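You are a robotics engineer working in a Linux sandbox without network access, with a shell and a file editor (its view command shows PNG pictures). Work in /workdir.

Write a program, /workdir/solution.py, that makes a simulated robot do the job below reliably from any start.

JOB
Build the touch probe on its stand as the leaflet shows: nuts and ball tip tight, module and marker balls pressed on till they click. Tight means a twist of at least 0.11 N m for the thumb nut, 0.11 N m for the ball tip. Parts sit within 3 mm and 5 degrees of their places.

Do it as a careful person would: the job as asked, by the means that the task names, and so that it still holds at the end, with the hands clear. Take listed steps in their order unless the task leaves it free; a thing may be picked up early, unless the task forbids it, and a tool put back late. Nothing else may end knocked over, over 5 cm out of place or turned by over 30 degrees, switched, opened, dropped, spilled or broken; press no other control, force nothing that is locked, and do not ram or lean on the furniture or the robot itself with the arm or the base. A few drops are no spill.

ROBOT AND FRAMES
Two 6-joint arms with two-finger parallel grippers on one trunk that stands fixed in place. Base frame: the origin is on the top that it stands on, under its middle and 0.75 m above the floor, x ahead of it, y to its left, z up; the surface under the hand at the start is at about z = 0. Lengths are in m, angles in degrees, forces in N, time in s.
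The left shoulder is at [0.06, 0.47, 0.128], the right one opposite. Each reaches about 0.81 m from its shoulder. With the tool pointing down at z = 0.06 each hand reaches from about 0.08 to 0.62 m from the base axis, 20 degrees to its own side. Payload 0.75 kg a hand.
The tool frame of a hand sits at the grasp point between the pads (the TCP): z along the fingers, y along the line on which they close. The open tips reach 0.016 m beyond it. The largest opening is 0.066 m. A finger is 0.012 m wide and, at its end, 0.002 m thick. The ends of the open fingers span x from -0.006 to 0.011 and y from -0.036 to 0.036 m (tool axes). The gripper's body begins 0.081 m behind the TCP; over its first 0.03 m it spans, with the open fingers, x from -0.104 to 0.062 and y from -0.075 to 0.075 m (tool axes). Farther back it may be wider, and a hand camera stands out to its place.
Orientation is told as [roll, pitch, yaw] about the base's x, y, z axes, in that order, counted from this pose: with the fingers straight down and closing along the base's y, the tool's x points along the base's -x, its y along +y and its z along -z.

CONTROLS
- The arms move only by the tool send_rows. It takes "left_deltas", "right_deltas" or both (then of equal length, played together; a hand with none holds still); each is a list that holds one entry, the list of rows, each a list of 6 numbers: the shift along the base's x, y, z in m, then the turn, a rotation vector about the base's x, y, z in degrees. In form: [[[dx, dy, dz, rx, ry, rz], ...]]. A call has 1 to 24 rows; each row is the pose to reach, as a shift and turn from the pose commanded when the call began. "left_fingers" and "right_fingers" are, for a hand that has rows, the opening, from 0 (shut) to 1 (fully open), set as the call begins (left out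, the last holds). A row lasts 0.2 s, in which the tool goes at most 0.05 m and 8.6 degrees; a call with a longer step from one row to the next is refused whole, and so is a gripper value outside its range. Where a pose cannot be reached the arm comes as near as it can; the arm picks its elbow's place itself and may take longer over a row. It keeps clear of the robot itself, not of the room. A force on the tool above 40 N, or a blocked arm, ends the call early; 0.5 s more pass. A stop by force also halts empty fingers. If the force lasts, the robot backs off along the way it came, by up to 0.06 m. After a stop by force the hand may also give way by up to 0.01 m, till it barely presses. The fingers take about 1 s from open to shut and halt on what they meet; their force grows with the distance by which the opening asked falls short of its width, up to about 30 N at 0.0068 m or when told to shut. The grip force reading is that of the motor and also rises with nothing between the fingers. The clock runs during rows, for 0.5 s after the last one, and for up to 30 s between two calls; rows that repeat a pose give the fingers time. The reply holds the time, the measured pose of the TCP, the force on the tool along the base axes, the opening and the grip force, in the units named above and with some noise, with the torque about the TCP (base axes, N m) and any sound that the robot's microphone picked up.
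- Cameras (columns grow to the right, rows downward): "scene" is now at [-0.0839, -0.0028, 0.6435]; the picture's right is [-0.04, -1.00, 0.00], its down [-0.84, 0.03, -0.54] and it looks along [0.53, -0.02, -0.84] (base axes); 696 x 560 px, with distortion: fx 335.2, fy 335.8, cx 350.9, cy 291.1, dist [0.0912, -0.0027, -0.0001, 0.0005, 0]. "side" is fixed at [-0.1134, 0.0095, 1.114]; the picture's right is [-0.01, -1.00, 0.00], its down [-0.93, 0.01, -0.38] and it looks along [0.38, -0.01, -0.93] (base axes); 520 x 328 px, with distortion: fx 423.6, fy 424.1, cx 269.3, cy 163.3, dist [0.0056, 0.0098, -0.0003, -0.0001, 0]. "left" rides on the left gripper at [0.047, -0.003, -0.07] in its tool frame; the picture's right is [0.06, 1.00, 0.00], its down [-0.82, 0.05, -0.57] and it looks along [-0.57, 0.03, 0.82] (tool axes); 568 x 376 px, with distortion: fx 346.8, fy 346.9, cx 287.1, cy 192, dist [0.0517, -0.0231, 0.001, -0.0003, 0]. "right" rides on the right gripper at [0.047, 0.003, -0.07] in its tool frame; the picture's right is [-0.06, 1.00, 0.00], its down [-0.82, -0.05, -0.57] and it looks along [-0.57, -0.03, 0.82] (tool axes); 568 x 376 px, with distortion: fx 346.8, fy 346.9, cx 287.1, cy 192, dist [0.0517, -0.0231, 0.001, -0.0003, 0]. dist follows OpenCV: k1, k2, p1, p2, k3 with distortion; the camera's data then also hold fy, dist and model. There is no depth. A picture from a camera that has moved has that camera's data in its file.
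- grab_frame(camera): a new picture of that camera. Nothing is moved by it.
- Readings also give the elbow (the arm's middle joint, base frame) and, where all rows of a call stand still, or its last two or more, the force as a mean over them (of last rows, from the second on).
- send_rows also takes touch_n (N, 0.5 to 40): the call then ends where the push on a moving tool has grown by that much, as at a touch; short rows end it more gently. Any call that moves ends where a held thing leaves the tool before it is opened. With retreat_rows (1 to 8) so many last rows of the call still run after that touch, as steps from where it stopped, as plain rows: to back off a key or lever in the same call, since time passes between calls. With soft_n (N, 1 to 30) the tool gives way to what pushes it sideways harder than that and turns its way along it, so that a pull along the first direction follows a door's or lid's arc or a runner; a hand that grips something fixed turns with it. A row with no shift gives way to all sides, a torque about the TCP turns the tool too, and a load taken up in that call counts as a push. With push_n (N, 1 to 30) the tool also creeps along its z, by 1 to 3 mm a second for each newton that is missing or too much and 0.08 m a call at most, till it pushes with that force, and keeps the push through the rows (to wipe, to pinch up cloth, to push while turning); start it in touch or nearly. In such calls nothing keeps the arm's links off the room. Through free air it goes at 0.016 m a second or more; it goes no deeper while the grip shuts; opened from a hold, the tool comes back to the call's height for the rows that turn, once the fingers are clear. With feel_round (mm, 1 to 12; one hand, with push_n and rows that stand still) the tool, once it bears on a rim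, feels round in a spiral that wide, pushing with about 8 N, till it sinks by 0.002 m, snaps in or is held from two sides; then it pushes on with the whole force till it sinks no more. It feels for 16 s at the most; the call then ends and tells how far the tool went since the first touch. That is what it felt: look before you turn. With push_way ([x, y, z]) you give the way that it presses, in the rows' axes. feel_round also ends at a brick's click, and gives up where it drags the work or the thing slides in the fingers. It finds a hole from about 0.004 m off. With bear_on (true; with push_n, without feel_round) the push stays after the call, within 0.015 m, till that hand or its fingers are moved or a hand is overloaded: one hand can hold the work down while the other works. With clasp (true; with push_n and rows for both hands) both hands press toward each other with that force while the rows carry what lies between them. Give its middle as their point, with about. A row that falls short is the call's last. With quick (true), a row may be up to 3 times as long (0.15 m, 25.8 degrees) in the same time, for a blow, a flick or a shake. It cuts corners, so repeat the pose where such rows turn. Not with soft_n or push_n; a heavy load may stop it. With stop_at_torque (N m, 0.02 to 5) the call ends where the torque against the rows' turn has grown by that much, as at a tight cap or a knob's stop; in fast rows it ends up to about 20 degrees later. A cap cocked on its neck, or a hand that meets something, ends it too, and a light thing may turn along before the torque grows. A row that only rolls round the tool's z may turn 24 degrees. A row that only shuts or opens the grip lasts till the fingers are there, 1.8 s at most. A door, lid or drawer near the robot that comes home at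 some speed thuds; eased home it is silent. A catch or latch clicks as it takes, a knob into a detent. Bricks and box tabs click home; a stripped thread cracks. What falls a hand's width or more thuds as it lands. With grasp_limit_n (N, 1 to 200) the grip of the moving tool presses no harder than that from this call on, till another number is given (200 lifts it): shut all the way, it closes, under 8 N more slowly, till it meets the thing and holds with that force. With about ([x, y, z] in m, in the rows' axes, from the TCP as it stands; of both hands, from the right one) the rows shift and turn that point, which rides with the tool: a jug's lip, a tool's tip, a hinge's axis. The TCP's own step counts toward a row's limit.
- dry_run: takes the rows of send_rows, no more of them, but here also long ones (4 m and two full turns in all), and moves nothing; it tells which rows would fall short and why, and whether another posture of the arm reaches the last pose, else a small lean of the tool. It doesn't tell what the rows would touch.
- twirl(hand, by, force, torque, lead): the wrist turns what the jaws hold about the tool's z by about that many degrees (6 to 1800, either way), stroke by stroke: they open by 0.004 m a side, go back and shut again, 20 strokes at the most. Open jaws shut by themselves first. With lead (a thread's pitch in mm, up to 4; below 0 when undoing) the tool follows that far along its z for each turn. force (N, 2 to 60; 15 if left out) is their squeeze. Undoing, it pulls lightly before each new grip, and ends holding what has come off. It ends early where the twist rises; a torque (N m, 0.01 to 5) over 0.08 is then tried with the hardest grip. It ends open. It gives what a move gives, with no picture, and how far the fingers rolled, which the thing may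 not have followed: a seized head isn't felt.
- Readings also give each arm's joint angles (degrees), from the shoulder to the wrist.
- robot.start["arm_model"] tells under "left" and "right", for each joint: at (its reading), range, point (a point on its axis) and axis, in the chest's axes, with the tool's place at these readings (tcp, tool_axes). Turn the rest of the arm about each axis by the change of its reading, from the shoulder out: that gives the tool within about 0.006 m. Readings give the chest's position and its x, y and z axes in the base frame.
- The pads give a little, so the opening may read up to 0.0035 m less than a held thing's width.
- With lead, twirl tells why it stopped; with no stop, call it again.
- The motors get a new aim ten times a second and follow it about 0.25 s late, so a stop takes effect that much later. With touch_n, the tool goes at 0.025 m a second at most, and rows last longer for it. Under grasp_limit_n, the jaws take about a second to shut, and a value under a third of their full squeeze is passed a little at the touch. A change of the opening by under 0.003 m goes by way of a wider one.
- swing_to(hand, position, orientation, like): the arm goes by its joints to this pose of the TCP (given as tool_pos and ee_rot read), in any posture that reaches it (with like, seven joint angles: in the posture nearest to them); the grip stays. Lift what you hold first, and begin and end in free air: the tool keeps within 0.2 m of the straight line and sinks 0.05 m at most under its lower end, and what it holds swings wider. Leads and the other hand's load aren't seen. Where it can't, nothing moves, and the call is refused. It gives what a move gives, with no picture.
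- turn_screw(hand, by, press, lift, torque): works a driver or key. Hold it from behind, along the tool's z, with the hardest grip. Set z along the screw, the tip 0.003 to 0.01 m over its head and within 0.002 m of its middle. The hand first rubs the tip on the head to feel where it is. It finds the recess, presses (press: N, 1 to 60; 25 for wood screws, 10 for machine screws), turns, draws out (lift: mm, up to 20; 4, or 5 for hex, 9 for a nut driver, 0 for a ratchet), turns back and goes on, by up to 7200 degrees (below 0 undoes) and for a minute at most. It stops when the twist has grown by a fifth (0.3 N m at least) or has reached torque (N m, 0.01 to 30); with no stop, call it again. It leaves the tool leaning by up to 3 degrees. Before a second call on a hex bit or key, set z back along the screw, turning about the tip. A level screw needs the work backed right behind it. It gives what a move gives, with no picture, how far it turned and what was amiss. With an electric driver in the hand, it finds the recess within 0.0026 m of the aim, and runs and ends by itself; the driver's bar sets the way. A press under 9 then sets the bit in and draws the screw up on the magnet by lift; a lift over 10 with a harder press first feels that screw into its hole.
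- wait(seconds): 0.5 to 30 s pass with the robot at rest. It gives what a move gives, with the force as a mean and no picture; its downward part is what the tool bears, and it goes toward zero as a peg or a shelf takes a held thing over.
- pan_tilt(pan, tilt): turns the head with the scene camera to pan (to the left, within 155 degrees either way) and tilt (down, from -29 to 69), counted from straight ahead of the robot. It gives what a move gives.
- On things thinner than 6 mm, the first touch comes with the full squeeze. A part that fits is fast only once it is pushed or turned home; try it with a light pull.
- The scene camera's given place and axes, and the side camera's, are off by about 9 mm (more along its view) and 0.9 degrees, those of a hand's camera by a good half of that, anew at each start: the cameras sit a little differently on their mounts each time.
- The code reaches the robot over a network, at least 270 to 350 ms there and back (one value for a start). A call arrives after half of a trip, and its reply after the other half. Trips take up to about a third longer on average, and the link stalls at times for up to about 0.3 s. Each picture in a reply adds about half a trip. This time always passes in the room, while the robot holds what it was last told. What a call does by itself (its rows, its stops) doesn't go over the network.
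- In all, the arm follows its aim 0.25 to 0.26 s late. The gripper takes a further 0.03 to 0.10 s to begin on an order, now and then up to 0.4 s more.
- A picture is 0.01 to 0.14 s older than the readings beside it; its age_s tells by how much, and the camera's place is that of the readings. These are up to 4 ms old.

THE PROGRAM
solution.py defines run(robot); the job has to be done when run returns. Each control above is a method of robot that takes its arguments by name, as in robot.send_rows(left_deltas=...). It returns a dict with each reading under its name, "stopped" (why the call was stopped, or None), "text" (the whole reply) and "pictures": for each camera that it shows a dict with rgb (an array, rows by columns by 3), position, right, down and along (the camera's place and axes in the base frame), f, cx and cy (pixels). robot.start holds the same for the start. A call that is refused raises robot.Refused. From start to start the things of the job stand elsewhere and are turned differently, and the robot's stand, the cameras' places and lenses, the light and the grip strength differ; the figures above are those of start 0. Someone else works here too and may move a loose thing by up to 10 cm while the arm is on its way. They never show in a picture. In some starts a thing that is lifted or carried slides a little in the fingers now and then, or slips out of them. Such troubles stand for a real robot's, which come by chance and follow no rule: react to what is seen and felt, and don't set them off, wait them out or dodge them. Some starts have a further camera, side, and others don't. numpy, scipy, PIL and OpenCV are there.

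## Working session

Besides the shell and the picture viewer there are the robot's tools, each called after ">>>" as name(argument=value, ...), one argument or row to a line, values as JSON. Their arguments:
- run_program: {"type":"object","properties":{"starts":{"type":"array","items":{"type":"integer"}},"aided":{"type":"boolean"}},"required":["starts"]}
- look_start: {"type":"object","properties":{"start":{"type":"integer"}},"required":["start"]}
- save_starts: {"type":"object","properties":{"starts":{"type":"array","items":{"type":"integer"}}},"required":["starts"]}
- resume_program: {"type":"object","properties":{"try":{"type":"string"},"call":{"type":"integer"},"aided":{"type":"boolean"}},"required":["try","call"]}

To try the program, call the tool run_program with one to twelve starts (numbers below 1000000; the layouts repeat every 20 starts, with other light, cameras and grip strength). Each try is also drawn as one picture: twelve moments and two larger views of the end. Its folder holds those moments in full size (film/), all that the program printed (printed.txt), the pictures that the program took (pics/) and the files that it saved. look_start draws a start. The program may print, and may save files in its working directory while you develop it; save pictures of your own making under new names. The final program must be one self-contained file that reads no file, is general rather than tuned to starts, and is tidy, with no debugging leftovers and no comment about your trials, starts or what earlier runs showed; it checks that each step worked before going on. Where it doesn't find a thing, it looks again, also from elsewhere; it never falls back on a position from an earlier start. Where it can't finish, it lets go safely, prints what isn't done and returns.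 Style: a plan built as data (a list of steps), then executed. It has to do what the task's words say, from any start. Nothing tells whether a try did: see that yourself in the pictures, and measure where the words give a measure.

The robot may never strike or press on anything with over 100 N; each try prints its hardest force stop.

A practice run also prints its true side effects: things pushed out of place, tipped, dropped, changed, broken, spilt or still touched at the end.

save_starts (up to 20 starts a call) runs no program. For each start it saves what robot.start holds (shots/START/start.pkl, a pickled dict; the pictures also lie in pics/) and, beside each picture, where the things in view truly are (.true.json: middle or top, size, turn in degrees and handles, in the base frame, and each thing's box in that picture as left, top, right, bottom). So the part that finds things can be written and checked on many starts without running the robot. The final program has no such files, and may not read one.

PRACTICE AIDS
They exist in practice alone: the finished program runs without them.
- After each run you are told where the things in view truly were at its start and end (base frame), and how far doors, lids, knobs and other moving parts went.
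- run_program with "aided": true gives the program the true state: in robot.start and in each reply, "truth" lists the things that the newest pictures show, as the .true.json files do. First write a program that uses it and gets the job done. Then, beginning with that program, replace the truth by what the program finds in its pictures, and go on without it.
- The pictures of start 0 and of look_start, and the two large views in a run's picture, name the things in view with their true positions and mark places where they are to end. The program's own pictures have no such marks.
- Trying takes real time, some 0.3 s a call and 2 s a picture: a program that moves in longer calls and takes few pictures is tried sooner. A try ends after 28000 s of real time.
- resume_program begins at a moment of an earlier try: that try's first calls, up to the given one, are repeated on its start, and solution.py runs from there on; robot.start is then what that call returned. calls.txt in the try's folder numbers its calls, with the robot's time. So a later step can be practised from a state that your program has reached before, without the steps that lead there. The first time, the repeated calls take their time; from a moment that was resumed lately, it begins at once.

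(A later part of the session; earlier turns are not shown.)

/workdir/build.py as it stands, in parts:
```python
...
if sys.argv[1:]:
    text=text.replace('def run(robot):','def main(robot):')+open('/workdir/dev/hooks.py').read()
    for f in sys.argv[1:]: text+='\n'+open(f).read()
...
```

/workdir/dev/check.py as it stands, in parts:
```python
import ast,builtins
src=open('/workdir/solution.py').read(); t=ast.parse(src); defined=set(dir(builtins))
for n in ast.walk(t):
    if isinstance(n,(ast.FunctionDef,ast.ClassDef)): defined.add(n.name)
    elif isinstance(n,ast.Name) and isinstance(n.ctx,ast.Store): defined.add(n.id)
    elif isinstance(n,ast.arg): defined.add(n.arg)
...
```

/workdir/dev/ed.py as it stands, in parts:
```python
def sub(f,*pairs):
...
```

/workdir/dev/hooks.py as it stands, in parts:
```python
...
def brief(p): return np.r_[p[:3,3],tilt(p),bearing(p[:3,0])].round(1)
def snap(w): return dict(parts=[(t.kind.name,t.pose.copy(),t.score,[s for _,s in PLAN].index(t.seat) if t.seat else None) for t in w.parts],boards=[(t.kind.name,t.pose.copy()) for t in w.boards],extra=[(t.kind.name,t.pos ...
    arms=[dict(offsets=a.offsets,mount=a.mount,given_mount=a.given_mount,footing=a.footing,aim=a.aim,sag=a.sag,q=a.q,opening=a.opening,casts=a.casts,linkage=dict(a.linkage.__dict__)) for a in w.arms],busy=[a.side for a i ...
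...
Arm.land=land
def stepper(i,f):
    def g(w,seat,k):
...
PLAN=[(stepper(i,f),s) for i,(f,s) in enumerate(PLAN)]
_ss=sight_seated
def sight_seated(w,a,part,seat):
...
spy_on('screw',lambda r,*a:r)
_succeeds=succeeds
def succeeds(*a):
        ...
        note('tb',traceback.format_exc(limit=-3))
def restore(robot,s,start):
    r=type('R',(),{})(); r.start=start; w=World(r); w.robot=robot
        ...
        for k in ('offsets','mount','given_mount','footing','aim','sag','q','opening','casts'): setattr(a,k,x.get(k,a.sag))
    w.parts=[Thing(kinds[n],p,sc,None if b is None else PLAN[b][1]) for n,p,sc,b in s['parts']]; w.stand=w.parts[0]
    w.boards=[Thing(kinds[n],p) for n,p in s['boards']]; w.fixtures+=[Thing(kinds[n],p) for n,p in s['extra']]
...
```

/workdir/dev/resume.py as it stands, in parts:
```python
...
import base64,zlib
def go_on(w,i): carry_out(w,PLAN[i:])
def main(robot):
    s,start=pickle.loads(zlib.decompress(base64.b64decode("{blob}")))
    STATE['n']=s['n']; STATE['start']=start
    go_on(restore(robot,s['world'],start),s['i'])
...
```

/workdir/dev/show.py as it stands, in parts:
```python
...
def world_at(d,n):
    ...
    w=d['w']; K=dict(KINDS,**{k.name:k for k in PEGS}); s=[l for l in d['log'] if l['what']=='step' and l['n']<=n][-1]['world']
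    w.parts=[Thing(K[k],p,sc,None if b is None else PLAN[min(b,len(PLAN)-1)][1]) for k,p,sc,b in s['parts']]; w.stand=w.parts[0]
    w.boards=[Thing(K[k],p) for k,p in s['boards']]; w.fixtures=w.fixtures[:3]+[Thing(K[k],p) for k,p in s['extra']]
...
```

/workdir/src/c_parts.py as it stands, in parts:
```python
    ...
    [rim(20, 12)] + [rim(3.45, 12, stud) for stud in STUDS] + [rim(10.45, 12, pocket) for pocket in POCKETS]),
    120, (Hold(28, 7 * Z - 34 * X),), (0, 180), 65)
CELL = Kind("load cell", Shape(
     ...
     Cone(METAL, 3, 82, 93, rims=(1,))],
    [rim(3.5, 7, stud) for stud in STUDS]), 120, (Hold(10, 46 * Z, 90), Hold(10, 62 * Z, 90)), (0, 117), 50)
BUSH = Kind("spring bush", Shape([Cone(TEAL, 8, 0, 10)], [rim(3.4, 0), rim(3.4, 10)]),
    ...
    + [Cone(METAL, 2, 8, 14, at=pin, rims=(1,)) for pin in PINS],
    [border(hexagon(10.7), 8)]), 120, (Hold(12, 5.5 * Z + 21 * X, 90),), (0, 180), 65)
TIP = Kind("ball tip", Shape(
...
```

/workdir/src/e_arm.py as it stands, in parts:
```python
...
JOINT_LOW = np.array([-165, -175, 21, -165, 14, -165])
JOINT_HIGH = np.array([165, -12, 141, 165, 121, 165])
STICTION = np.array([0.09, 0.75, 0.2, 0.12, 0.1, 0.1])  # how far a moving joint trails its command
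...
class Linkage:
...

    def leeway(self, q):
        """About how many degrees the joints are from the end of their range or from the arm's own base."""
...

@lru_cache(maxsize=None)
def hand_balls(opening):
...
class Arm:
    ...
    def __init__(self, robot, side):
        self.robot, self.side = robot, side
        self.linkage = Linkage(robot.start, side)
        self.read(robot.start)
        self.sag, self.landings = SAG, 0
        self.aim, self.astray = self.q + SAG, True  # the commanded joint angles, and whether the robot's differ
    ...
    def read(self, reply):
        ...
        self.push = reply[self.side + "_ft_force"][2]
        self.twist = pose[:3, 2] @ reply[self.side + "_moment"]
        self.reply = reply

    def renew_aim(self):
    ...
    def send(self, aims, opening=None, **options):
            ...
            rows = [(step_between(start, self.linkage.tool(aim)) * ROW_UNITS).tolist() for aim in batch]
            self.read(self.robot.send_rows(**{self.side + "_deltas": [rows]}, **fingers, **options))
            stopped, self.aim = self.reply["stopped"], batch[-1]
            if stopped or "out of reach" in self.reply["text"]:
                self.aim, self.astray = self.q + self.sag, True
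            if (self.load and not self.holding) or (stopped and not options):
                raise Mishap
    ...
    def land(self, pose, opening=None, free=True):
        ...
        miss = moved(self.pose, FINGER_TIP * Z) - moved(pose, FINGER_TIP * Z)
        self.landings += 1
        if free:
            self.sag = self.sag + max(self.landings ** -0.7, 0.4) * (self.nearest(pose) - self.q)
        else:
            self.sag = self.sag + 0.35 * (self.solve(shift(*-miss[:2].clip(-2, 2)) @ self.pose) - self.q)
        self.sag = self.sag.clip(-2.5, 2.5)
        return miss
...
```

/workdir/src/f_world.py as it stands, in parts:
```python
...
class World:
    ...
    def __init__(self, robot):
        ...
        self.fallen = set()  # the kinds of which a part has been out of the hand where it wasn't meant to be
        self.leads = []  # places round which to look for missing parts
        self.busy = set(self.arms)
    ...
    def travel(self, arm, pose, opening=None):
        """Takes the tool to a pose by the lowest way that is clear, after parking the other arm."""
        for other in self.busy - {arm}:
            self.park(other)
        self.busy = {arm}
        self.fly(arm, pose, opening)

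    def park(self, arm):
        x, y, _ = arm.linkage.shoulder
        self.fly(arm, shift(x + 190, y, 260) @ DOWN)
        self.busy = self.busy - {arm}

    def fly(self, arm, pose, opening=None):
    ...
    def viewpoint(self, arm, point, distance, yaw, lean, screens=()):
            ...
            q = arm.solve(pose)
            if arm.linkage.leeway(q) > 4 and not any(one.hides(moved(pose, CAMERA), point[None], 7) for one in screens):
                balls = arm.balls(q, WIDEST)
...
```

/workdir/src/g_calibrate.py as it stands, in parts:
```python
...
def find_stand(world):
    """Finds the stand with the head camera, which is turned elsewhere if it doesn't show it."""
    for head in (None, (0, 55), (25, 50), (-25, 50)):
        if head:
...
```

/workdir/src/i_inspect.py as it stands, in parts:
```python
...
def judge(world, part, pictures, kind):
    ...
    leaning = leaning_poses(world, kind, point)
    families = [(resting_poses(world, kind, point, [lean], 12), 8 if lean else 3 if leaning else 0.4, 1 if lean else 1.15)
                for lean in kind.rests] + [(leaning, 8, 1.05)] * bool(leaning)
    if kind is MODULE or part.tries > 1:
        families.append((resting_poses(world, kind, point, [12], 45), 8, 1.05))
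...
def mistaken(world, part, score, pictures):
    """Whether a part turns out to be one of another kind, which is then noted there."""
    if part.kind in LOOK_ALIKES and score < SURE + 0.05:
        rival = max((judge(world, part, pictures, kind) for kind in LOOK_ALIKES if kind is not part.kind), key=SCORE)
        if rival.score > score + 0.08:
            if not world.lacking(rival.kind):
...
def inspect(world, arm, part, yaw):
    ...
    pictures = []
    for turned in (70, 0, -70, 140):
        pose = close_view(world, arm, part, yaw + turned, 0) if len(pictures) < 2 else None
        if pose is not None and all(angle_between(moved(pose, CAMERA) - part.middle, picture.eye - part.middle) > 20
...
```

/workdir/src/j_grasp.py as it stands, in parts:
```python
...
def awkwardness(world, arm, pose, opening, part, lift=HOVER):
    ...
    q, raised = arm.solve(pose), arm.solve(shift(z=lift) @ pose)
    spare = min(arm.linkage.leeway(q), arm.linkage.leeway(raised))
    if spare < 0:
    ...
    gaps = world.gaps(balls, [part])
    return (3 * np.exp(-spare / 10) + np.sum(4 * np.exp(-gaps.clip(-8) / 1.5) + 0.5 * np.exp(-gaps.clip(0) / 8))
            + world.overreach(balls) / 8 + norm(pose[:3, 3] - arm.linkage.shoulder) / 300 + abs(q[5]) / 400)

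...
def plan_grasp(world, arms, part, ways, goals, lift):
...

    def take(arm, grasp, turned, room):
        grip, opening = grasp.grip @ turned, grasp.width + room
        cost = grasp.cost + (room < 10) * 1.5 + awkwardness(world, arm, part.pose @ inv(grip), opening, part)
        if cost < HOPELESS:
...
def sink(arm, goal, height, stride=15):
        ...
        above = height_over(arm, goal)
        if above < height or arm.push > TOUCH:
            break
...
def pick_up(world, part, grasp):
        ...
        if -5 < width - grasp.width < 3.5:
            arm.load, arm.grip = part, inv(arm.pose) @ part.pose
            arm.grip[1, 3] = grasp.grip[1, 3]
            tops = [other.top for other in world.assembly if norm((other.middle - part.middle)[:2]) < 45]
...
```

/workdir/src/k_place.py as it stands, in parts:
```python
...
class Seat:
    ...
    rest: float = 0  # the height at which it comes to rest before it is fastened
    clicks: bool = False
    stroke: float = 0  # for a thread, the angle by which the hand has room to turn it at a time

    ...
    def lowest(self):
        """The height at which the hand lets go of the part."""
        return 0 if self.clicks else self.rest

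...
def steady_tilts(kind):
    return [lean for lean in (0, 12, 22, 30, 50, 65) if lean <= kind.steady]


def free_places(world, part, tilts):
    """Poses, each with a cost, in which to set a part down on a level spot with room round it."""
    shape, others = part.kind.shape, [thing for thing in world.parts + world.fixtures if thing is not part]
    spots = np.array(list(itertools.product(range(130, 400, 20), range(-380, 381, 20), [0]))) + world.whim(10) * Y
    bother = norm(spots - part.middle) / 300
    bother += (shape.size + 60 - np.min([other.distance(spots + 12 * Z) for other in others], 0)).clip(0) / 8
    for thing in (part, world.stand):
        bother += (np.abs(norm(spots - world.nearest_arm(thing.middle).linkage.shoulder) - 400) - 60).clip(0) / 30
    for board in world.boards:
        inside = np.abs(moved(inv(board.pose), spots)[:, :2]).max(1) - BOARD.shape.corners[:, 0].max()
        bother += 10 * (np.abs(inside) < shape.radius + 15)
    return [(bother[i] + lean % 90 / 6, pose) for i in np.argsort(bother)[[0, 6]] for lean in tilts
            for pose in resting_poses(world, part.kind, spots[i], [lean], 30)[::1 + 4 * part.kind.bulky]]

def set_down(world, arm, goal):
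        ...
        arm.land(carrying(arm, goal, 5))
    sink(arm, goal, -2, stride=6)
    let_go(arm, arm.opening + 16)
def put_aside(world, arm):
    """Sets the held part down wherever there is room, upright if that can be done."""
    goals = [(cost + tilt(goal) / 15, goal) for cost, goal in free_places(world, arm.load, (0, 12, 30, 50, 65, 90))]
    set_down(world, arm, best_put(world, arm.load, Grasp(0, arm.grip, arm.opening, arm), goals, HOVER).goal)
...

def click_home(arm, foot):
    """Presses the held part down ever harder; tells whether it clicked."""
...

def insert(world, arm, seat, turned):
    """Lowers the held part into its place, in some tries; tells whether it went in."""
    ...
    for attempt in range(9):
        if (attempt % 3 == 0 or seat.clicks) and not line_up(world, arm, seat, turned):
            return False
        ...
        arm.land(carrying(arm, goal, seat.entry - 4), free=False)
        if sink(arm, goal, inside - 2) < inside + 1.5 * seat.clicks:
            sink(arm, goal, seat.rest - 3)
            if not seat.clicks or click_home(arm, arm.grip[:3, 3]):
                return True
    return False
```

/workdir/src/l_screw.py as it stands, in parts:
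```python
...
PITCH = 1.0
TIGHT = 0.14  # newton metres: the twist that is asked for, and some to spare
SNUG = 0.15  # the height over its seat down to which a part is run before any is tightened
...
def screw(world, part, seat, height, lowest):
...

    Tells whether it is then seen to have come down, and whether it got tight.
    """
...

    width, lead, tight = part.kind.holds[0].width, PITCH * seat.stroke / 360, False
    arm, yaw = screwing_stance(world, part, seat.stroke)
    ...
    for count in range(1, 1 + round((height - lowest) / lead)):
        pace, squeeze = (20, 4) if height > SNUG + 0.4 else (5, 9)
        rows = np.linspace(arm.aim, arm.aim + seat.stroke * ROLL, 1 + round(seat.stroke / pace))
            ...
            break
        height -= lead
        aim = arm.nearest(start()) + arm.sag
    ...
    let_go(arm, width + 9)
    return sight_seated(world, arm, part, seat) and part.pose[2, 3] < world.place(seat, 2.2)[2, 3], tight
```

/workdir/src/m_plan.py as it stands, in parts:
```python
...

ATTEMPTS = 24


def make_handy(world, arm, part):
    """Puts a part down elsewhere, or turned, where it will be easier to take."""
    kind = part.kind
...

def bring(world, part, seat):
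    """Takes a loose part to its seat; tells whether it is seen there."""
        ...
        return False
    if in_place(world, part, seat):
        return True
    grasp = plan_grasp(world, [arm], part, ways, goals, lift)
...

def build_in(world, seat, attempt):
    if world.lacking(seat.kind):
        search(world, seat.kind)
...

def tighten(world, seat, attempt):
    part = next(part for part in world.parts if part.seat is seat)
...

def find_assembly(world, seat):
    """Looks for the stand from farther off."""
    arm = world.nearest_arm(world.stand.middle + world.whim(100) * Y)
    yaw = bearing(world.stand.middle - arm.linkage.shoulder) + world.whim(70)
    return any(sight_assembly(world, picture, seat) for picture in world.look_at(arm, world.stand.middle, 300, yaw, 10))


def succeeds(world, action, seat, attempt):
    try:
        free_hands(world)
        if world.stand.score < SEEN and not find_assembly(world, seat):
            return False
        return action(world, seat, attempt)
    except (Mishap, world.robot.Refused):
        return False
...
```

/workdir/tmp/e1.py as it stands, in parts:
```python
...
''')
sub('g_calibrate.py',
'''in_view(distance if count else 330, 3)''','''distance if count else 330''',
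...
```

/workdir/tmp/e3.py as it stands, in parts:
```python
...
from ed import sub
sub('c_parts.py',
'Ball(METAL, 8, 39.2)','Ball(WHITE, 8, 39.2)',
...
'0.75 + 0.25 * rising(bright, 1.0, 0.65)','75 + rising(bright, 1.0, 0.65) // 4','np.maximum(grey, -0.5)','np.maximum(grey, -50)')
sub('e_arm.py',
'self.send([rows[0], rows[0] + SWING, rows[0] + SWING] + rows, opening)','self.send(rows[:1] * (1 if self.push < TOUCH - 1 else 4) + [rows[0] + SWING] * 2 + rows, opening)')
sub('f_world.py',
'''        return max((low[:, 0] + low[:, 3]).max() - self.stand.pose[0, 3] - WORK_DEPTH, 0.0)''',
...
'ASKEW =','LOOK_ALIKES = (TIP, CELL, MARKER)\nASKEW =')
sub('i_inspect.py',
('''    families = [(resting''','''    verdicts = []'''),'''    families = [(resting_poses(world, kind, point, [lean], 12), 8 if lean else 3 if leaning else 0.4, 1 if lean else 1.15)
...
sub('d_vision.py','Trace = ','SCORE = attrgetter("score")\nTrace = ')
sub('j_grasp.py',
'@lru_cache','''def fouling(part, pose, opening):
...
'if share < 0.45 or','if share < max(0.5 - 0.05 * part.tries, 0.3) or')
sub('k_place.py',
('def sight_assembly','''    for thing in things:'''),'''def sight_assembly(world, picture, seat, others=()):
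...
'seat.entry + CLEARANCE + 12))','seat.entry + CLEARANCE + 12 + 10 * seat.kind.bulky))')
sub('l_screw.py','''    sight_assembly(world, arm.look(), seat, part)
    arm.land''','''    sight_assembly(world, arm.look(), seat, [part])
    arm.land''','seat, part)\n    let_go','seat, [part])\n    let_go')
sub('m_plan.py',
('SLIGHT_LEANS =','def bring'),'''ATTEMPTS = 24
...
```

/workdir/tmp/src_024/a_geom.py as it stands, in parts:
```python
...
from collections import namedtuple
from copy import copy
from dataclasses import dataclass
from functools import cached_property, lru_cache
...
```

```bash
cd /workdir && cp -r src tmp/src_027 && cat > tmp/e4.py <<'E'
import sys; sys.path.insert(0,'dev')
from ed import sub
sub('e_arm.py','[165, -12, 141, 165, 121, 165]','[165, -12, 150, 165, 121, 165]',
('    def leeway(self, q):','@lru_cache'),'''    def leeway(self, q, opening):
        """About how many degrees the joints are from the end of their range, or the hand from the arm's own base."""
        spare = np.minimum(q - JOINT_LOW, JOINT_HIGH - q).min()
        if spare < 0:
            return spare
        balls = hand_balls(round(opening))
        centres = moved(self.tool(q), balls[:, :3]) - np.r_[self.shoulder[:2], 70]
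        return min(spare, (outside(norm(centres[:, :2]) - 110, np.abs(centres[:, 2])) - balls[:, 3] - 12).min() / 3)


''',
'''        self.linkage = Linkage(robot.start, side)
''','''        self.linkage = Linkage(robot.start, side)
        self.clicked = False  # whether a catch was heard to take, and not to come loose since
''',
'''        self.twist = pose[:3, 2] @ reply[self.side + "_moment"]
        self.reply = reply
''','''        sound = str(reply.get("heard"))
        self.clicked = "pop" not in sound and (self.clicked or "snap" in sound or "click" in sound)
        self.reply = reply
        if reply.get("stopped") or "out of reach" in reply["text"]:
            self.aim, self.astray = self.q + SAG, True
''',
'''            self.read(self.robot.send_rows(**{self.side + "_deltas": [rows]}, **fingers, **options))
            stopped, self.aim = self.reply["stopped"], batch[-1]
            if stopped or "out of reach" in self.reply["text"]:
                self.aim, self.astray = self.q + self.sag, True
''','''            reply = self.robot.send_rows(**{self.side + "_deltas": [rows]}, **fingers, **options)
            stopped, self.aim = reply["stopped"], batch[-1]
            self.read(reply)
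''',
'''        self.landings += 1
        if free:''','''        self.landings += 1
        if self.astray:
            raise Mishap
        if free:''',
'self.sag = self.sag.clip(-2.5, 2.5)','self.sag = self.sag.clip(SAG - 1.8, SAG + 1.8)')
sub('f_world.py','arm.linkage.leeway(q) > 4','arm.linkage.leeway(q, WIDEST) > 4',
'''        self.leads = []''','''        self.latched = set()  # the seats in which a part has clicked
        self.leads = []''')
sub('j_grasp.py','''    spare = min(arm.linkage.leeway(q), arm.linkage.leeway(raised))''','''    spare = min(arm.linkage.leeway(q, opening), arm.linkage.leeway(raised, opening))''',
'''    return (3 * np.exp(-spare / 10) + np.sum(4 * np.exp(-gaps.clip(-8) / 1.5) + 0.5 * np.exp(-gaps.clip(0) / 8))
''','''    return (3 * np.exp(-spare / 10) + 6 * np.exp(-spare / 1.5)
            + np.sum(4 * np.exp(-gaps.clip(-8) / 1.5) + 0.5 * np.exp(-gaps.clip(0) / 8))
''',
'''
    def take(arm, grasp, turned, room):''','''    foot = min(moved(part.pose, kind.shape.corners), key=lambda corner: corner[2])
    resting = shift(z=np.clip(world.floor(foot) - foot[2], 0, 6)) @ part.pose

    def take(arm, grasp, turned, room):''',
'awkwardness(world, arm, part.pose @ inv(grip), opening, part)','awkwardness(world, arm, resting @ inv(grip), opening, part)',
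'if above < height or arm.push > TOUCH:','if above < height or arm.push > TOUCH or arm.clicked:',
'''            arm.load, arm.grip = part, inv(arm.pose) @ part.pose
''','''            arm.load, arm.grip, arm.clicked = part, inv(arm.pose) @ part.pose, False
''')
sub('k_place.py','    clicks: bool = False\n','    press: float = 0  # for a catch, the force up to which it is pressed\n',
'return 0 if self.clicks else self.rest','return 0 if self.press else self.rest',
'range(130, 400, 20)','range(160, 410, 20)','sink(arm, goal, -2, stride=6)','sink(arm, goal, -4, stride=6)',
('def click_home(','def insert'),'''def click_home(arm, force):
    """Presses the held part down ever harder, up to a force; tells whether it clicked."""
    for _ in range(8):
        if arm.clicked or arm.push > force:
            break
        arm.press(arm.grip[:3, 3], 3.5)
    arm.relax()
    return arm.clicked


''',
'attempt % 3 == 0 or seat.clicks','attempt % 3 == 0 or seat.press','1.5 * seat.clicks','1.5 * bool(seat.press)',
'''            if not seat.clicks or click_home(arm, arm.grip[:3, 3]):
''','''            if not seat.press or click_home(arm, seat.press):
                world.latched.add(seat)
''')
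sub('i_inspect.py','''    families = [(resting_poses(world, kind, point, [lean], 12), 8 if lean else 3 if leaning else 0.4, 1 if lean else 1.15)
                for lean in kind.rests] + [(leaning, 8, 1.05)] * bool(leaning)''',
'''    families = [(resting_poses(world, kind, point, [lean], 12), 8 if lean else 3 if leaning else 0.4, 1 if lean else 1.15)
                for lean in kind.rests if lean < 180 or kind in world.fallen or part.tries > 2]
    families += [(leaning, 8, 1.05)] * bool(leaning)''',
'''    if part.kind in LOOK_ALIKES and score < SURE + 0.05:
        rival = max((judge(world, part, pictures, kind) for kind in LOOK_ALIKES if kind is not part.kind), key=SCORE)
''','''    kinds = [kind for kind in LOOK_ALIKES
             if kind is not part.kind and sum(other.kind is kind for other in world.assembly) < KIT[kind]]
    if part.kind in LOOK_ALIKES and kinds and score < SURE + 0.05:
        rival = max((judge(world, part, pictures, kind) for kind in kinds), key=SCORE)
''',
'''    for turned in (70, 0, -70, 140):
        pose = close_view(world, arm, part, yaw + turned, 0) if len(pictures) < 2 else None''',
'''    for turned, lean in ((80, -20), (0, 0), (-80, -10), (150, 0)):
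        pose = close_view(world, arm, part, yaw + turned, lean) if len(pictures) < 2 else None''')
sub('g_calibrate.py','''    for head in (None''','''    world.clear_hands()
    for head in (None''')
sub('f_world.py','''        for other in self.busy - {arm}:
            self.park(other)
        self.busy = {arm}
        self.fly(arm, pose, opening)

    def park(self, arm):
        x, y, _ = arm.linkage.shoulder
        self.fly(arm, shift(x + 190, y, 260) @ DOWN)
        self.busy = self.busy - {arm}
''','''        self.clear_hands(arm)
        self.busy = {arm}
        self.fly(arm, pose, opening)

    def clear_hands(self, but=None):
        """Parks the arms."""
        for arm in self.arms:
            if arm in self.busy and arm is not but:
                x, y, _ = arm.linkage.shoulder
                self.fly(arm, shift(x + 190, y, 260) @ DOWN)
                self.busy.remove(arm)
        return True
''')
sub('l_screw.py','TIGHT = 0.14  # newton metres: the twist that is asked for, and some to spare','TIGHT = 0.11  # newton metres',
'''    Tells whether it is then seen to have come down, and whether it got tight.''',
'''    Tells whether it is then seen to have come down, and whether the twist has ended two strokes running.''',
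'width, lead, tight = part.kind.holds[0].width, PITCH * seat.stroke / 360, False','width, lead, stops = part.kind.holds[0].width, PITCH * seat.stroke / 360, 0',
('        pace, squeeze = ','        height -= lead'),'''        firm, twist = height < SNUG + 0.4, TIGHT + np.interp(height, (-1.5, -0.7), (0.005, 0.03))
        rows = np.linspace(arm.aim, arm.aim + seat.stroke * ROLL, 1 + round(seat.stroke / (5 if firm else 20)))
        arm.send([arm.aim, *rows], width - (9 if firm else 4), stop_at_torque=twist)
        stops = stops + 1 if firm and "torque" in str(arm.reply["stopped"]) else 0
        if stops == 2 or arm.opening < width - 4.5:
            break
''','< world.place(seat, 2.2)[2, 3], tight','< world.place(seat, 2.2)[2, 3], stops == 2')
sub('m_plan.py','ATTEMPTS = 24\n','Step = namedtuple("Step", "task action arguments attempts", defaults=[(), 3])\n',
'    if in_place(world, part, seat):\n','    if in_place(world, part, seat) and (seat in world.latched or not seat.press):\n',
'''def build_in(world, seat, attempt):
    if world.lacking''','''def find_assembly(world, seat):
    """Looks for the stand from farther off, unless the last look has shown it."""
    if world.stand.score >= SEEN:
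        return True
    arm = world.nearest_arm(world.stand.middle + world.whim(100) * Y)
    yaw = bearing(world.stand.middle - arm.linkage.shoulder) + world.whim(70)
    return any(sight_assembly(world, picture, seat) for picture in world.look_at(arm, world.stand.middle, 300, yaw, 10))


def build_in(world, seat):
    """Puts a part in its seat, and runs it down if it has a thread."""
    if not find_assembly(world, seat):
        return False
    if world.lacking''',
('def tighten(',None),'''def tighten(world, seat):
    part = next(part for part in world.parts if part.seat is seat)
    done = find_assembly(world, seat) and all(screw(world, part, seat, SNUG, -2))
    part.pose = world.place(seat)
    return done


def fitting(verb, seat):
    return Step(f"{verb} {seat.kind.name}", build_in, [seat], 24)


def tightening(seat):
    return Step(f"tighten {seat.kind.name}", tighten, [seat], 5)


NUTS = [Seat(NUT, STAND, shift(*stud[:2], 74), entry=10.2, rest=6.5, stroke=60) for stud in STUDS]
BALL_TIP = Seat(TIP, STAR, shift(z=8), entry=11, rest=4.4, stroke=100)
CLEAR_HANDS = Step("take the hands clear", World.clear_hands)
PLAN = [
    Step("find the stand", find_stand),
    Step("calibrate the arms", calibrate),
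    fitting("press in", Seat(MODULE, STAND, shift(z=30.3), entry=5.7, rest=3.3, press=23)),
    fitting("put on", Seat(RING, STAND, shift(z=36), entry=48)),
    *[fitting("put in", Seat(CELL, RING, shift(*pocket[:2], 7), entry=5)) for pocket in POCKETS],
    fitting("put on", Seat(PLATE, STAND, shift(z=57), entry=27)),
    *[fitting("put on", Seat(BUSH, STAND, shift(*stud[:2], 64), entry=20)) for stud in STUDS],
    *[fitting("screw on", nut) for nut in NUTS],
    *[tightening(nut) for nut in NUTS],
    fitting("put on", Seat(STEM, PLATE, shift(z=19), entry=63)),
    fitting("put on", Seat(STAR, STEM, shift(z=55) @ spun(2, 60), entry=8)),
    fitting("screw on", BALL_TIP),
    tightening(BALL_TIP),
    *[fitting("press on", Seat(MARKER, STAR, shift(*pin[:2], 8), entry=6, rest=1, press=11)) for pin in PINS],
    CLEAR_HANDS,
]


def free_hands(world):
    """Puts down what a hand still holds after a mishap, and notes what it has lost."""
    for arm in world.arms:
        if arm.load:
            world.fallen.add(arm.load.kind)
            load_pose(arm)
        if arm.holding:
            tops = [other.top for other in world.assembly if norm((other.middle - arm.load.middle)[:2]) < 60]
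            arm.back_off((20 + max([arm.load.bottom] + tops) - arm.load.bottom) * Z)
            put_aside(world, arm)
        elif arm.load:
            world.lose(arm.load)
            let_go(arm, 30)


def execute(world, step):
    """Tries a step till it is seen to have worked; tells whether it has."""
    for _ in range(step.attempts):
        with suppress(Mishap, world.robot.Refused):
            free_hands(world)
            if step.action(world, *step.arguments):
                return True
    return False


def run(robot):
    world = World(robot)
    undone = list(itertools.dropwhile(lambda step: execute(world, step), PLAN))
    if undone and execute(world, CLEAR_HANDS):
        undone.remove(CLEAR_HANDS)
    for step in undone:
        print("not done:", step.task)
''')
sub('a_geom.py','from copy import copy\n','from contextlib import suppress\nfrom copy import copy\n')
H='/workdir/dev/hooks.py'
sub(H,"[s for _,s in PLAN].index(t.seat)","SEATS.index(t.seat)",
("def stepper(i,f):","_ss=sight_seated"),'''SEATS=[(list(s.arguments)+[None])[0] for s in PLAN]
BUDGET=dict(total=1700,step=330)
def stepper(i,f):
    def g(w,*seat):
        if STATE.get('step')!=i: STATE['step'],STATE['since']=i,STATE['n']
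        if STATE['n']-STATE.get('n0',0)>BUDGET['total'] or STATE['n']-STATE['since']>BUDGET['step']: print('BUDGET at',PLAN[i].task if len(PLAN)>i else i); raise SystemError
        if seat: LOG.append(dict(what='step',n=STATE['n'],i=i,world=snap(w))); note('==== step',i,f.__name__,seat[0].kind.name)
        return guarded(f,w,*seat)
    return g
def guarded(f,w,*a):
    try: return f(w,*a)
    except (Mishap,w.robot.Refused) as e:
        note('!','!'+type(e).__name__,str(e)[:150],[str(a.reply['stopped'] or ('short' if a.astray else 'lost')).split('): ')[-1][:30] for a in w.busy]); raise
    except SystemError: raise
    except Exception as e:
        STATE['crashes']=STATE.get('crashes',0)+1; note('!','!CRASH',repr(e)[:100],traceback.extract_tb(e.__traceback__)[-1].name); print('CRASH',repr(e)[:60])
        if STATE['crashes']>2: raise
        note('tb',traceback.format_exc(limit=-3))
PLAN=[s._replace(action=stepper(i,s.action)) for i,s in enumerate(PLAN[:-1])]+PLAN[-1:]
_fh=free_hands
def free_hands(w): guarded(_fh,w)
''',("_succeeds=succeeds","def restore"),"","None if b is None else PLAN[b][1]","None if b is None else SEATS[b]")
sub('/workdir/dev/show.py',"PLAN[min(b,len(PLAN)-1)][1]","PLAN[min(max(b,2),len(PLAN)-2)].arguments[0]")
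sub('/workdir/dev/resume.py',"def go_on(w,i): carry_out(w,PLAN[i:])","def go_on(w,i): print('left',[s.task for s in itertools.dropwhile(lambda s:execute(w,s),PLAN[i:])][:1])","STATE['n']=s['n'];","STATE['n']=STATE['n0']=s['n'];")
E
python tmp/e4.py && python build.py dev/m_none.py && python dev/check.py; cat dev/m_none.py; grep -n "twist\|\.park\|clicks" src/*.py dev/hooks.py; python -c "
import pickle; s=pickle.load(open('shots/0/start.pkl','rb')); print([k for k in s if not k.startswith(('left','right'))], s.get('stopped'))"
```

```text
2032 lines
undefined set()

src/l_screw.py:30:    Tells whether it is then seen to have come down, and whether the twist has ended two strokes running.
src/l_screw.py:45:        firm, twist = height < SNUG + 0.4, TIGHT + np.interp(height, (-1.5, -0.7), (0.005, 0.03))
src/l_screw.py:47:        arm.send([arm.aim, *rows], width - (9 if firm else 4), stop_at_torque=twist)
['stopped', 'text', 't', 'chest position', 'chest axes', 'head pan, tilt', 'pictures', 'arm_model'] None
```

```bash
cd /workdir && python - <<'E'
import sys; sys.path.insert(0,'dev')
from ed import sub
sub('m_plan.py','''        return True
    grasp = plan_grasp(world, [arm], part, ways, goals, lift)''','''        return True
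    world.latched.discard(seat)
    grasp = plan_grasp(world, [arm], part, ways, goals, lift)''')
E
cat > dev/t_plan.py <<'E'
"""costs of the direct grasp of every loose part after the first survey: python dev/t_plan.py RUNPREFIX.."""
import sys; sys.path.insert(0,'/workdir/dev')
from show import *
SE=[s.arguments[0] for s in PLAN if s.action is build_in]
for run in sorted(sum([glob.glob('/workdir/runs/'+a+'*') for a in sys.argv[1:]],[])):
    try: d=load(run.split('/')[-1]); w=world_at(d,135)
    except Exception as e: continue
    out=[]; t=time.time()
    for seat in SE:
        c=[p for p in w.loose if p.kind is seat.kind]
        if not c: w.parts.append(Thing(seat.kind,w.place(seat),seat=seat)); continue
        p=c[0]; g=plan_grasp(w,w.arms,p,grips(p.kind,range(-20,21,10)),[(0,w.place(seat,seat.lowest))],seat.entry-seat.lowest+CLEARANCE+8)
        if g.cost>8: out.append(f"{p.kind.name.split()[-1]}({p.middle[0]:.0f},{p.middle[1]:.0f},t{tilt(p.pose):.0f}) {g.cost:.0f}"+(f"/l{180-tilt(g.grip):.0f}" if g.arm else ''))
        p.pose,p.seat=w.place(seat),seat
    print(run[-7:],f'{time.time()-t:.0f}s',' '.join(out),flush=True)
E
python dev/t_plan.py 027 > tmp/p1.txt 2>&1 & python dev/t_plan.py 026 024 > tmp/p2.txt 2>&1; wait; cat tmp/p1.txt tmp/p2.txt
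```

```text
start80 7s ring(360,392,t0) 11/l0 cell(302,-154,t0) 9/l0 cell(230,-384,t0) 8/l10
start81 6s ring(446,467,t0) 13/l10 cell(509,-169,t0) 12/l20 bush(209,-434,t0) 9/l20 stem(195,-524,t90) inf star(225,324,t0) 9/l20 tip(585,-334,t0) 17/l20 ball(522,-341,t0) 9/l20
start85 5s ring(321,445,t0) 11/l0 cell(399,-94,t0) 11/l20 cell(427,-123,t0) 9/l10 bush(180,-318,t0) 9/l20 nut(500,-264,t0) 12/l20 tip(188,-429,t0) 10/l20 ball(216,-377,t0) inf
start88 4s ring(238,468,t0) 12/l0 cell(502,-105,t0) 14/l20 cell(536,120,t0) 13/l20 cell(252,-182,t0) 9/l10 bush(556,-462,t0) 13/l20 nut(449,-386,t0) 8/l20 tip(518,-346,t0) 8/l20 ball(475,-329,t0) inf ball(236,-395,t83) inf
start92 5s ring(277,417,t0) 13/l10 cell(254,-534,t0) 9/l0 bush(493,-240,t0) 8/l0 stem(198,-372,t90) inf star(256,174,t0) 11/l20
start99 4s ring(185,303,t0) 11/l0 cell(360,-283,t0) 9/l0 tip(199,-494,t0) 8/l20
start40 7s ring(359,392,t0) 17/l0 cell(231,-385,t0) 10/l0 cell(156,-52,t0) 8/l0
start43 6s ring(323,471,t0) 18/l10 cell(528,-267,t0) 15/l20 cell(226,-263,t180) inf bush(559,-434,t0) 15/l20
start46 6s ring(434,354,t0) 19/l10 cell(468,-191,t0) 9/l0 cell(236,-180,t180) inf
start49 6s ring(440,474,t0) 19/l10 cell(260,-479,t0) 9/l0 cell(537,-520,t0) 14/l20 nut(524,-456,t0) 10/l20 star(483,23,t0) 10/l20
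start54 5s ring(368,402,t0) 19/l10 cell(406,-153,t0) 9/l0 star(272,173,t0) 11/l20 ball(528,-56,t0) 10/l20
start58 4s ring(393,469,t0) 12/l10 cell(430,-118,t0) 9/l0 cell(219,-344,t180) inf bush(514,-121,t0) 8/l20 star(253,226,t0) 14/l20
start61 4s ring(445,465,t0) 19/l10 cell(512,-174,t0) 12/l20 cell(204,-244,t180) inf bush(208,-435,t0) 9/l20 stem(194,-524,t90) inf star(227,323,t0) 10/l20 tip(584,-339,t0) 17/l20 ball(520,-345,t0) 8/l20
start64 4s ring(425,457,t0) 19/l10 cell(572,-352,t0) 19/l20 cell(484,-28,t0) 11/l10 cell(413,-409,t0) 8/l0 bush(554,-412,t0) 13/l20 nut(447,-533,t90) inf star(237,159,t0) 9/l20
start65 4s ring(323,444,t0) 17/l0 cell(400,-95,t0) 12/l20 cell(179,-41,t180) inf cell(190,-430,t180) inf bush(180,-318,t0) 8/l20 bush(175,-183,t0) 8/l20 nut(501,-265,t0) 12/l20 tip(617,345,t95) inf ball(215,-376,t0) inf
start67 4s ring(282,184,t0) 19/l10 cell(435,-174,t0) 9/l0 cell(348,-595,t180) inf cell(224,-446,t180) inf nut(527,-315,t0) 9/l20 star(251,411,t0) 10/l20 tip(557,195,t95) inf ball(248,-405,t83) inf
start68 4s ring(236,468,t0) 17/l0 cell(500,-104,t0) 14/l20 cell(533,120,t0) 13/l20 cell(251,-181,t0) 9/l10 bush(555,-460,t0) 15/l20 bush(494,67,t0) 8/l10 nut(364,-194,t0) 8/l20 nut(449,-386,t0) 8/l20 tip(516,-347,t0) 8/l20 ball(472,-329,t0) inf ball(235,-396,t83) inf
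start70 4s ring(438,276,t0) 20/l10 cell(440,-83,t0) 9/l0 cell(499,-581,t0) 9/l10 bush(530,-14,t0) 18/l20 star(259,203,t0) 10/l20
start73 6s ring(347,463,t0) 17/l0 cell(513,-246,t0) 19/l20 cell(392,-337,t0) 8/l10 bush(204,-467,t0) 10/l20 bush(432,-196,t0) 9/l20 nut(492,-317,t0) 11/l20 nut(374,-137,t90) inf tip(483,-165,t0) 10/l20 ball(354,-193,t0) inf
start75 5s module(209,342,t90) inf ring(324,422,t0) 13/l10 cell(276,-332,t0) 8/l0 cell(330,-229,t90) inf bush(528,-307,t0) 11/l20 nut(574,-342,t0) 14/l20 star(358,240,t0) 13/l20
start76 5s module(315,182,t0) 97/l20 ring(446,483,t0) 24/l20 cell(519,-77,t0) 50/l20 cell(488,-307,t0) 163/l20 cell(434,-132,t180) inf plate(349,56,t117) inf bush(515,-167,t0) 12/l20 nut(590,-238,t0) 19/l20 ball(507,-27,t0) inf ball(256,-293,t83) inf
start79 6s ring(184,302,t0) 17/l0 cell(361,-283,t0) 9/l0 cell(331,-184,t180) inf tip(199,-495,t0) 8/l20
```

```bash
cd /workdir && cat > tmp/t79.py <<'E'
import sys; sys.path.insert(0,'dev')
from show import *
import j_grasp
d=load('026_start79')
ns=[(l['n'],l['text'][:110]) for l in d['log'] if l['what']=='note' and l['text'].startswith('judge plate')]; print(ns[:4])
n=ns[1][0]; w=world_at(d,n-1); p=[t for t in w.loose if t.kind is PLATE][0]; print(w.stand.pose[:3,3],p.middle,p.pose[:3,2])
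base=p.pose.copy()
for at in ((431,8),(400,-150),(180,0),(300,200)):
  for yaw in range(0,360,60):
    p.pose=resting_poses(w,PLATE,np.array([*at,0.]),[117],60)[yaw//60*6+yaw//60]; row=[]
    keep=w.parts; w.parts=[t for t in w.parts if t is p or t in w.assembly or norm(t.middle-p.middle)>90]
    for arm in w.arms:
        t=time.time(); g=plan_grasp(w,[arm],p,grips(PLATE,range(-130,131,10)),free_places(w,p,steady_tilts(PLATE)),HOVER)
        row.append(f"{g.cost:.0f}"+(f"/l{180-tilt(g.grip):.0f}/t{tilt(g.goal):.0f}" if g.arm else '')+f" {time.time()-t:.0f}s")
    w.parts=keep
    print(at,yaw,row,flush=True)
E
python tmp/t79.py
```

```text
[(237, 'judge plate [421.24  42.41  46.16] tilt 1 score 0.55 views 2 true (array([419.,  42.,  46.]), 0, -99.0)'), (266, 'judge plate [431.16   8.49  26.44] tilt 116 score 0.57 views 2 true (array([428.,  11.,  24.]), 118, 110.0)'), (276, 'judge plate [426.63  13.96  25.09] tilt 118 score 0.51 views 2 true (array([425.,  13.,  24.]), 118, 111.0)'), (290, 'judge plate [413.19  13.64  17.12] tilt 118 score 0.29 views 2 true (array([416., -22.,  24.]), 118, 130.0)')]
[282.29   0.37   0.05] [422.28  -2.6   33.85] [ 0.87  0.   -0.5 ]
(431, 8) 0 ['32/l100/t50 0s', 'inf 0s']
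(431, 8) 60 ['17/l80/t22 0s', 'inf 0s']
(431, 8) 120 ['20/l100/t50 0s', 'inf 0s']
(431, 8) 180 ['17/l90/t30 0s', 'inf 0s']
(431, 8) 240 ['18/l90/t30 0s', 'inf 0s']
(431, 8) 300 ['inf 0s', 'inf 0s']
(400, -150) 0 ['41/l100/t50 0s', '30/l100/t50 1s']
(400, -150) 60 ['29/l90/t30 0s', '27/l80/t22 0s']
(400, -150) 120 ['25/l70/t12 0s', '23/l70/t12 0s']
(400, -150) 180 ['42/l100/t50 0s', '20/l60/t0 1s']
(400, -150) 240 ['inf 0s', '27/l80/t22 1s']
(400, -150) 300 ['inf 0s', '26/l80/t22 1s']
(180, 0) 0 ['18/l90/t30 0s', 'inf 0s']
(180, 0) 60 ['19/l90/t30 1s', 'inf 0s']
(180, 0) 120 ['13/l70/t12 1s', 'inf 0s']
(180, 0) 180 ['17/l90/t30 0s', 'inf 0s']
(180, 0) 240 ['18/l90/t30 0s', 'inf 0s']
(180, 0) 300 ['21/l100/t50 0s', 'inf 0s']
(300, 200) 0 ['11/l70/t12 1s', 'inf 0s']
(300, 200) 60 ['12/l70/t12 1s', 'inf 0s']
(300, 200) 120 ['13/l70/t12 1s', 'inf 0s']
(300, 200) 180 ['11/l70/t12 1s', 'inf 0s']
(300, 200) 240 ['12/l70/t12 1s', 'inf 0s']
(300, 200) 300 ['15/l80/t22 0s', 'inf 0s']
```

```bash
cd /workdir && python - <<'E'
import sys; sys.path.insert(0,'dev')
from ed import sub
sub('c_parts.py','120, (Hold(10, 46 * Z, 90), Hold(10, 62 * Z, 90)), (0, 117), 50)','120, [Hold(10, height * Z, 90) for height in (46, 62, 76)], (0, 117), 50)')
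sub('k_place.py','def free_places(world, part, tilts):','def free_places(world, arm, part, tilts):',
'''    for thing in (part, world.stand):
        bother += (np.abs(norm(spots - world.nearest_arm(thing.middle).linkage.shoulder) - 400) - 60).clip(0) / 30
''','''    for user in (arm, world.nearest_arm(world.stand.middle)):
        bother += ((np.abs(norm(spots - user.linkage.shoulder) - 390) - 50).clip(0) / 45) ** 2
''','free_places(world, arm.load, (0, 12, 30, 50, 65, 90))','free_places(world, arm, arm.load, (0, 12, 30, 50, 65, 90))')
sub('m_plan.py',('def make_handy','def bring'),'''def handy_grasp(world, part):
    """The best way to set a part down upright or, failing that, on its side."""
    kind = part.kind
    if kind.bulky:
        upright = sideways = grips(kind, range(-130, 131, 10))
    else:
        upright = grips(kind, range(-60, 61, 10))
        sideways = grips(kind, (-140, -130, 130, 140)) if tilt(part.pose) > 125 else end_grips(kind)
    ways = ((0, upright, steady_tilts(kind)), (15, sideways, kind.rests[1:2]))
    return min((plan_grasp(world, [arm], part, held, [(cost + extra, goal) for cost, goal in
                                                      free_places(world, arm, part, tilts)], HOVER)
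                for arm in world.arms for extra, held, tilts in ways), key=COST)


''','''        make_handy(world, arm, part)
''','''        grasp = handy_grasp(world, part)
        if grasp.cost < HOPELESS and pick_up(world, part, grasp):
            set_down(world, grasp.arm, grasp.goal)
''')
E
grep -n "range(-60, 61" -B3 -A8 tmp/src_027/m_plan.py | head -20; grep -h "plan_grasp stem" runs/027_start81/notes.txt
```

```text
8-def make_handy(world, arm, part):
9-    """Puts a part down elsewhere, or turned, where it will be easier to take."""
10-    kind = part.kind
11:    ways = [(grips(kind, range(-130, 131, 10) if kind.bulky else range(-60, 61, 10)), steady_tilts(kind))]
12-    if not kind.bulky:
13-        ways += [(grips(kind, (-140, -130, 130, 140)) if tilt(part.pose) > 125 else end_grips(kind), (90,))]
14-    grasps = [plan_grasp(world, [arm], part, held, free_places(world, part, tilts), HOVER) for held, tilts in ways]
15-    grasp = grasps[0] if grasps[0].cost < min(grasps[-1].cost + 15, HOPELESS) else grasps[-1]
16-    if grasp.cost < HOPELESS and pick_up(world, part, grasp):
17-        set_down(world, arm, grasp.goal)
18-
19-
141 plan_grasp stem cost inf
146 plan_grasp stem cost inf
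146 plan_grasp stem cost 8.7 right open 34 lean 50
146 plan_grasp stem cost 5.5 right open 66.0 lean 90
162 plan_grasp stem cost 3.6 right open 34 lean 0
167 plan_grasp stem cost 3.6 right open 34 lean 0
191 plan_grasp stem cost 3.7 right open 34 lean 0
196 plan_grasp stem cost 3.7 right open 34 lean 0
```

```bash
cd /workdir && cat > tmp/t79.py <<'E'
import sys; sys.path.insert(0,'dev')
from show import *
d=load('026_start79'); w=world_at(d,265); w.parts=w.assembly
for kind in [KINDS[k] for k in KINDS if k.split()[-1] in sys.argv[1:]]:
 for tl in kind.rests[1:3]:
  for at in ((431,8),(470,-250),(170,0),(215,-440)):
    row=[]; t=time.time(); P=resting_poses(w,kind,np.array([*at,0.]),[tl],60); k=max(len(P)//6,1)
    for i in range(min(6,len(P))):
        p=Thing(kind,P[i*k+i%k]); w.parts=w.assembly+[p]
        g=handy_grasp(w,p); row.append(f"{g.cost:.0f}"+(f"{g.arm.side[0]}{180-tilt(g.grip):.0f}/t{tilt(g.goal):.0f}" if g.arm else ''))
    print(kind.name[-6:],tl,at,' '.join(row),f'{(time.time()-t)/len(row):.1f}s',flush=True)
E
python tmp/t79.py plate star ring stem > tmp/p1.txt 2>&1 & python tmp/t79.py module cell tip ball > tmp/p2.txt 2>&1; wait; cat tmp/p1.txt tmp/p2.txt
```

```text
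r ring 180 (431, 8) 189l130/t180 186l130/t180 183l130/t180 92r130/t180 188l130/t180 192l130/t180 0.3s
r ring 180 (470, -250) 78r130/t180 80r130/t180 80r130/t180 81r130/t180 164r130/t180 164r130/t180 0.2s
r ring 180 (170, 0) 305l130/t180 183l130/t180 183l130/t180 182l130/t180 186l130/t180 188l130/t180 0.3s
r ring 180 (215, -440) 195r130/t180 192r130/t180 192r130/t180 192r130/t180 200r130/t180 200r130/t180 0.2s
 plate 117 (431, 8) 33l100/t50 16l80/t22 20l100/t50 18l90/t30 18l90/t30 29r80/t22 1.4s
 plate 117 (470, -250) 40r100/t50 29r80/t22 25r70/t12 25r70/t12 32r100/t50 29r80/t22 1.9s
 plate 117 (170, 0) 19l90/t30 19l90/t30 13l70/t12 17l90/t30 20l110/t50 21l100/t50 3.7s
 plate 117 (215, -440) 24r70/t12 24r70/t12 26r80/t22 34r110/t50 29r80/t22 25r70/t12 1.6s
e stem 90 (431, 8) 21l90/t90 14l60/t0 11l60/t0 2.3s
e stem 90 (470, -250) 18r130/t180 18r140/t180 24r40/t0 2.7s
e stem 90 (170, 0) 14l120/t180 10l120/t180 9l40/t0 2.7s
e stem 90 (215, -440) 16r50/t0 16r50/t0 17r140/t180 2.7s
r star 180 (431, 8) 41l130/t180 36l130/t180 35l130/t180 43r130/t180 42r130/t180 47r130/t180 0.4s
r star 180 (470, -250) 52r130/t180 56r130/t180 47r130/t180 45r130/t180 146r130/t180 55r130/t180 0.4s
r star 180 (170, 0) 35l130/t180 33l130/t180 41l130/t180 33l130/t180 33l130/t180 41r130/t180 0.4s
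r star 180 (215, -440) 42r130/t180 42r130/t180 45r130/t180 45r130/t180 45r130/t180 44r130/t180 0.3s
module 90 (431, 8) 22l90/t90 14l50/t0 12l50/t0 21l90/t90 19r50/t0 21r50/t0 0.3s
module 90 (470, -250) 35r60/t12 32r60/t12 47r90/t90 18r50/t0 39r90/t90 26r50/t0 0.3s
module 90 (170, 0) 19l90/t90 11l60/t12 10l40/t0 13l60/t12 12l60/t12 18r60/t12 0.3s
module 90 (215, -440) 16r50/t0 15r40/t0 27r90/t90 30r90/t90 32r90/t90 16r40/t0 0.2s
module 180 (431, 8) 24l140/t90 26l140/t90 24l140/t90 25l140/t90 27l140/t90 27l140/t90 0.2s
module 180 (470, -250) 33r140/t90 42r130/t90 36r140/t90 47r140/t90 45r140/t90 35r140/t90 0.1s
module 180 (170, 0) 27l130/t90 23l140/t90 22l140/t90 31r140/t90 26l130/t90 23l140/t90 0.2s
module 180 (215, -440) 31r140/t90 31r140/t90 30r140/t90 30r140/t90 30r140/t90 30r140/t90 0.1s
d cell 90 (431, 8) 21l90/t90 15l50/t0 12l60/t12 21l90/t90 18r60/t12 22r50/t0 3.5s
d cell 90 (470, -250) 33r60/t12 38r90/t90 23r40/t0 19r50/t0 23r50/t0 34r50/t0 3.6s
d cell 90 (170, 0) 19l90/t90 11l60/t12 9l40/t0 11l60/t12 12l60/t12 17r60/t12 4.0s
d cell 90 (215, -440) 15r50/t0 15r50/t0 21r50/t0 27r90/t90 28r90/t90 17r40/t0 3.8s
d cell 180 (431, 8) 25l140/t90 1.0s
d cell 180 (470, -250) 37r140/t90 0.3s
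d cell 180 (170, 0) 24l140/t90 1.1s
d cell 180 (215, -440) 31r140/t90 0.5s
ll tip 95 (431, 8) 24l90/t95 14l60/t12 12l60/t12 12l60/t12 20r60/t12 22r60/t12 2.0s
ll tip 95 (470, -250) 35r60/t12 39r90/t95 24r50/t0 20r50/t0 24r50/t0 34r50/t0 1.5s
ll tip 95 (170, 0) 21l90/t95 11l60/t12 11l50/t0 11l60/t12 12l60/t12 18r60/t12 2.0s
ll tip 95 (215, -440) 18r50/t0 18r50/t0 22r50/t0 36r90/t95 33r90/t95 22r50/t0 1.4s
r ball 83 (431, 8) 38l90/t83 15l50/t0 10l50/t0 13l60/t12 16r50/t0 21r50/t0 1.0s
r ball 83 (470, -250) 31r60/t12 42r60/t12 36r50/t0 18r50/t0 36r50/t0 41r60/t12 1.7s
r ball 83 (170, 0) 35l90/t83 11l60/t12 11l50/t0 11l60/t12 10l50/t0 12l60/t12 2.0s
r ball 83 (215, -440) 15r40/t0 15r40/t0 24r50/t0 45r90/t83 45r90/t83 17r40/t0 1.7s
```

```bash
cd /workdir && python - <<'E'
import sys; sys.path.insert(0,'dev')
from ed import sub
sub('c_parts.py','(Hold(28, 7 * Z - 34 * X),), (0, 180), 65)','(Hold(28, 7 * Z - 34 * X),), steady=50)','21 * X, 90),), (0, 180), 65)','21 * X, 90),), steady=50)')
sub('k_place.py','(0, 12, 22, 30, 50, 65) if','(0, 12, 22, 30, 50) if','(0, 12, 30, 50, 65, 90)','(0, 12, 30, 50, 90)',
'''    return [(bother[i] + lean % 90 / 6, pose) for i in np.argsort(bother)[[0, 6]] for lean in tilts
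''','''    return [(bother[i] + (lean if lean < 60 else angle_between(pose[:3, 2], arm.linkage.shoulder - spots[i]) / 2) / 6, pose)
            for i in np.argsort(bother)[[0, 6]] for lean in tilts
''','"""Poses, each with a cost, in which to set a part down on a level spot with room round it."""',
'"""Poses, each with a cost, in which to set a part down on a level spot with room round it.\n\n    A part that is laid on its side had best point at the arm.\n    """')
sub('m_plan.py',('    if kind.bulky:\n        upright','def bring'),'''    ways = [(grips(kind, range(-130, 131, 10) if kind.bulky else range(-60, 61, 10)), steady_tilts(kind))]
    if tilt(part.pose) > 125:
        ways.append((grips(kind, (-140, -130, 130, 140)), [90]))
    elif tilt(part.pose) > 60:
        ways.append((ways[0][0] if kind.bulky else end_grips(kind), kind.rests[:2][-1:]))
    grasps = [plan_grasp(world, [arm], part, held, free_places(world, arm, part, tilts), HOVER)
              for arm in world.arms for held, tilts in ways]
    return min((grasp for grasp in grasps if grasp.cost < HOPELESS), default=None,
               key=lambda grasp: grasp.cost + 15 * (60 < tilt(grasp.goal) < 125))


''','"""The best way to set a part down upright or, failing that, on its side."""','"""The best way to set a part down upright or, failing that, on its side; None if there is no way."""',
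'if grasp.cost < HOPELESS and pick_up','if grasp and pick_up')
E
sed -i 's/row.append(f"{g.cost:.0f}"+(f/row.append("-" if g is None else f"{g.cost:.0f}"+(f/' tmp/t79.py; python tmp/t79.py plate > tmp/p1.txt 2>&1 & python tmp/t79.py ball > tmp/p2.txt 2>&1; wait; cat tmp/p1.txt tmp/p2.txt; python build.py dev/m_none.py && python dev/check.py
```

```text
 plate 117 (431, 8) 32l100/t50 17l80/t22 19l100/t50 17l90/t30 18l90/t30 29r80/t22 1.7s
 plate 117 (470, -250) 34r110/t117 29r80/t22 25r70/t12 25r70/t12 32r100/t50 29r80/t22 1.6s
 plate 117 (170, 0) 19l90/t30 19l90/t30 12l70/t12 17l90/t30 20l110/t50 21l100/t50 2.5s
 plate 117 (215, -440) 24r70/t12 24r70/t12 26r80/t22 34r110/t50 29r80/t22 25r70/t12 1.4s
r ball 83 (431, 8) 10l90/t83 15l50/t0 10l50/t0 13l60/t12 16r50/t0 21r50/t0 1.3s
r ball 83 (470, -250) 31r60/t12 - 36r50/t0 18r50/t0 36r50/t0 - 1.5s
r ball 83 (170, 0) 8l90/t83 11l60/t12 11l50/t0 11l60/t12 10l50/t0 12l60/t12 1.5s
r ball 83 (215, -440) 15r40/t0 15r40/t0 24r50/t0 18r90/t83 18r90/t83 17r40/t0 1.3s
2041 lines
undefined set()
```

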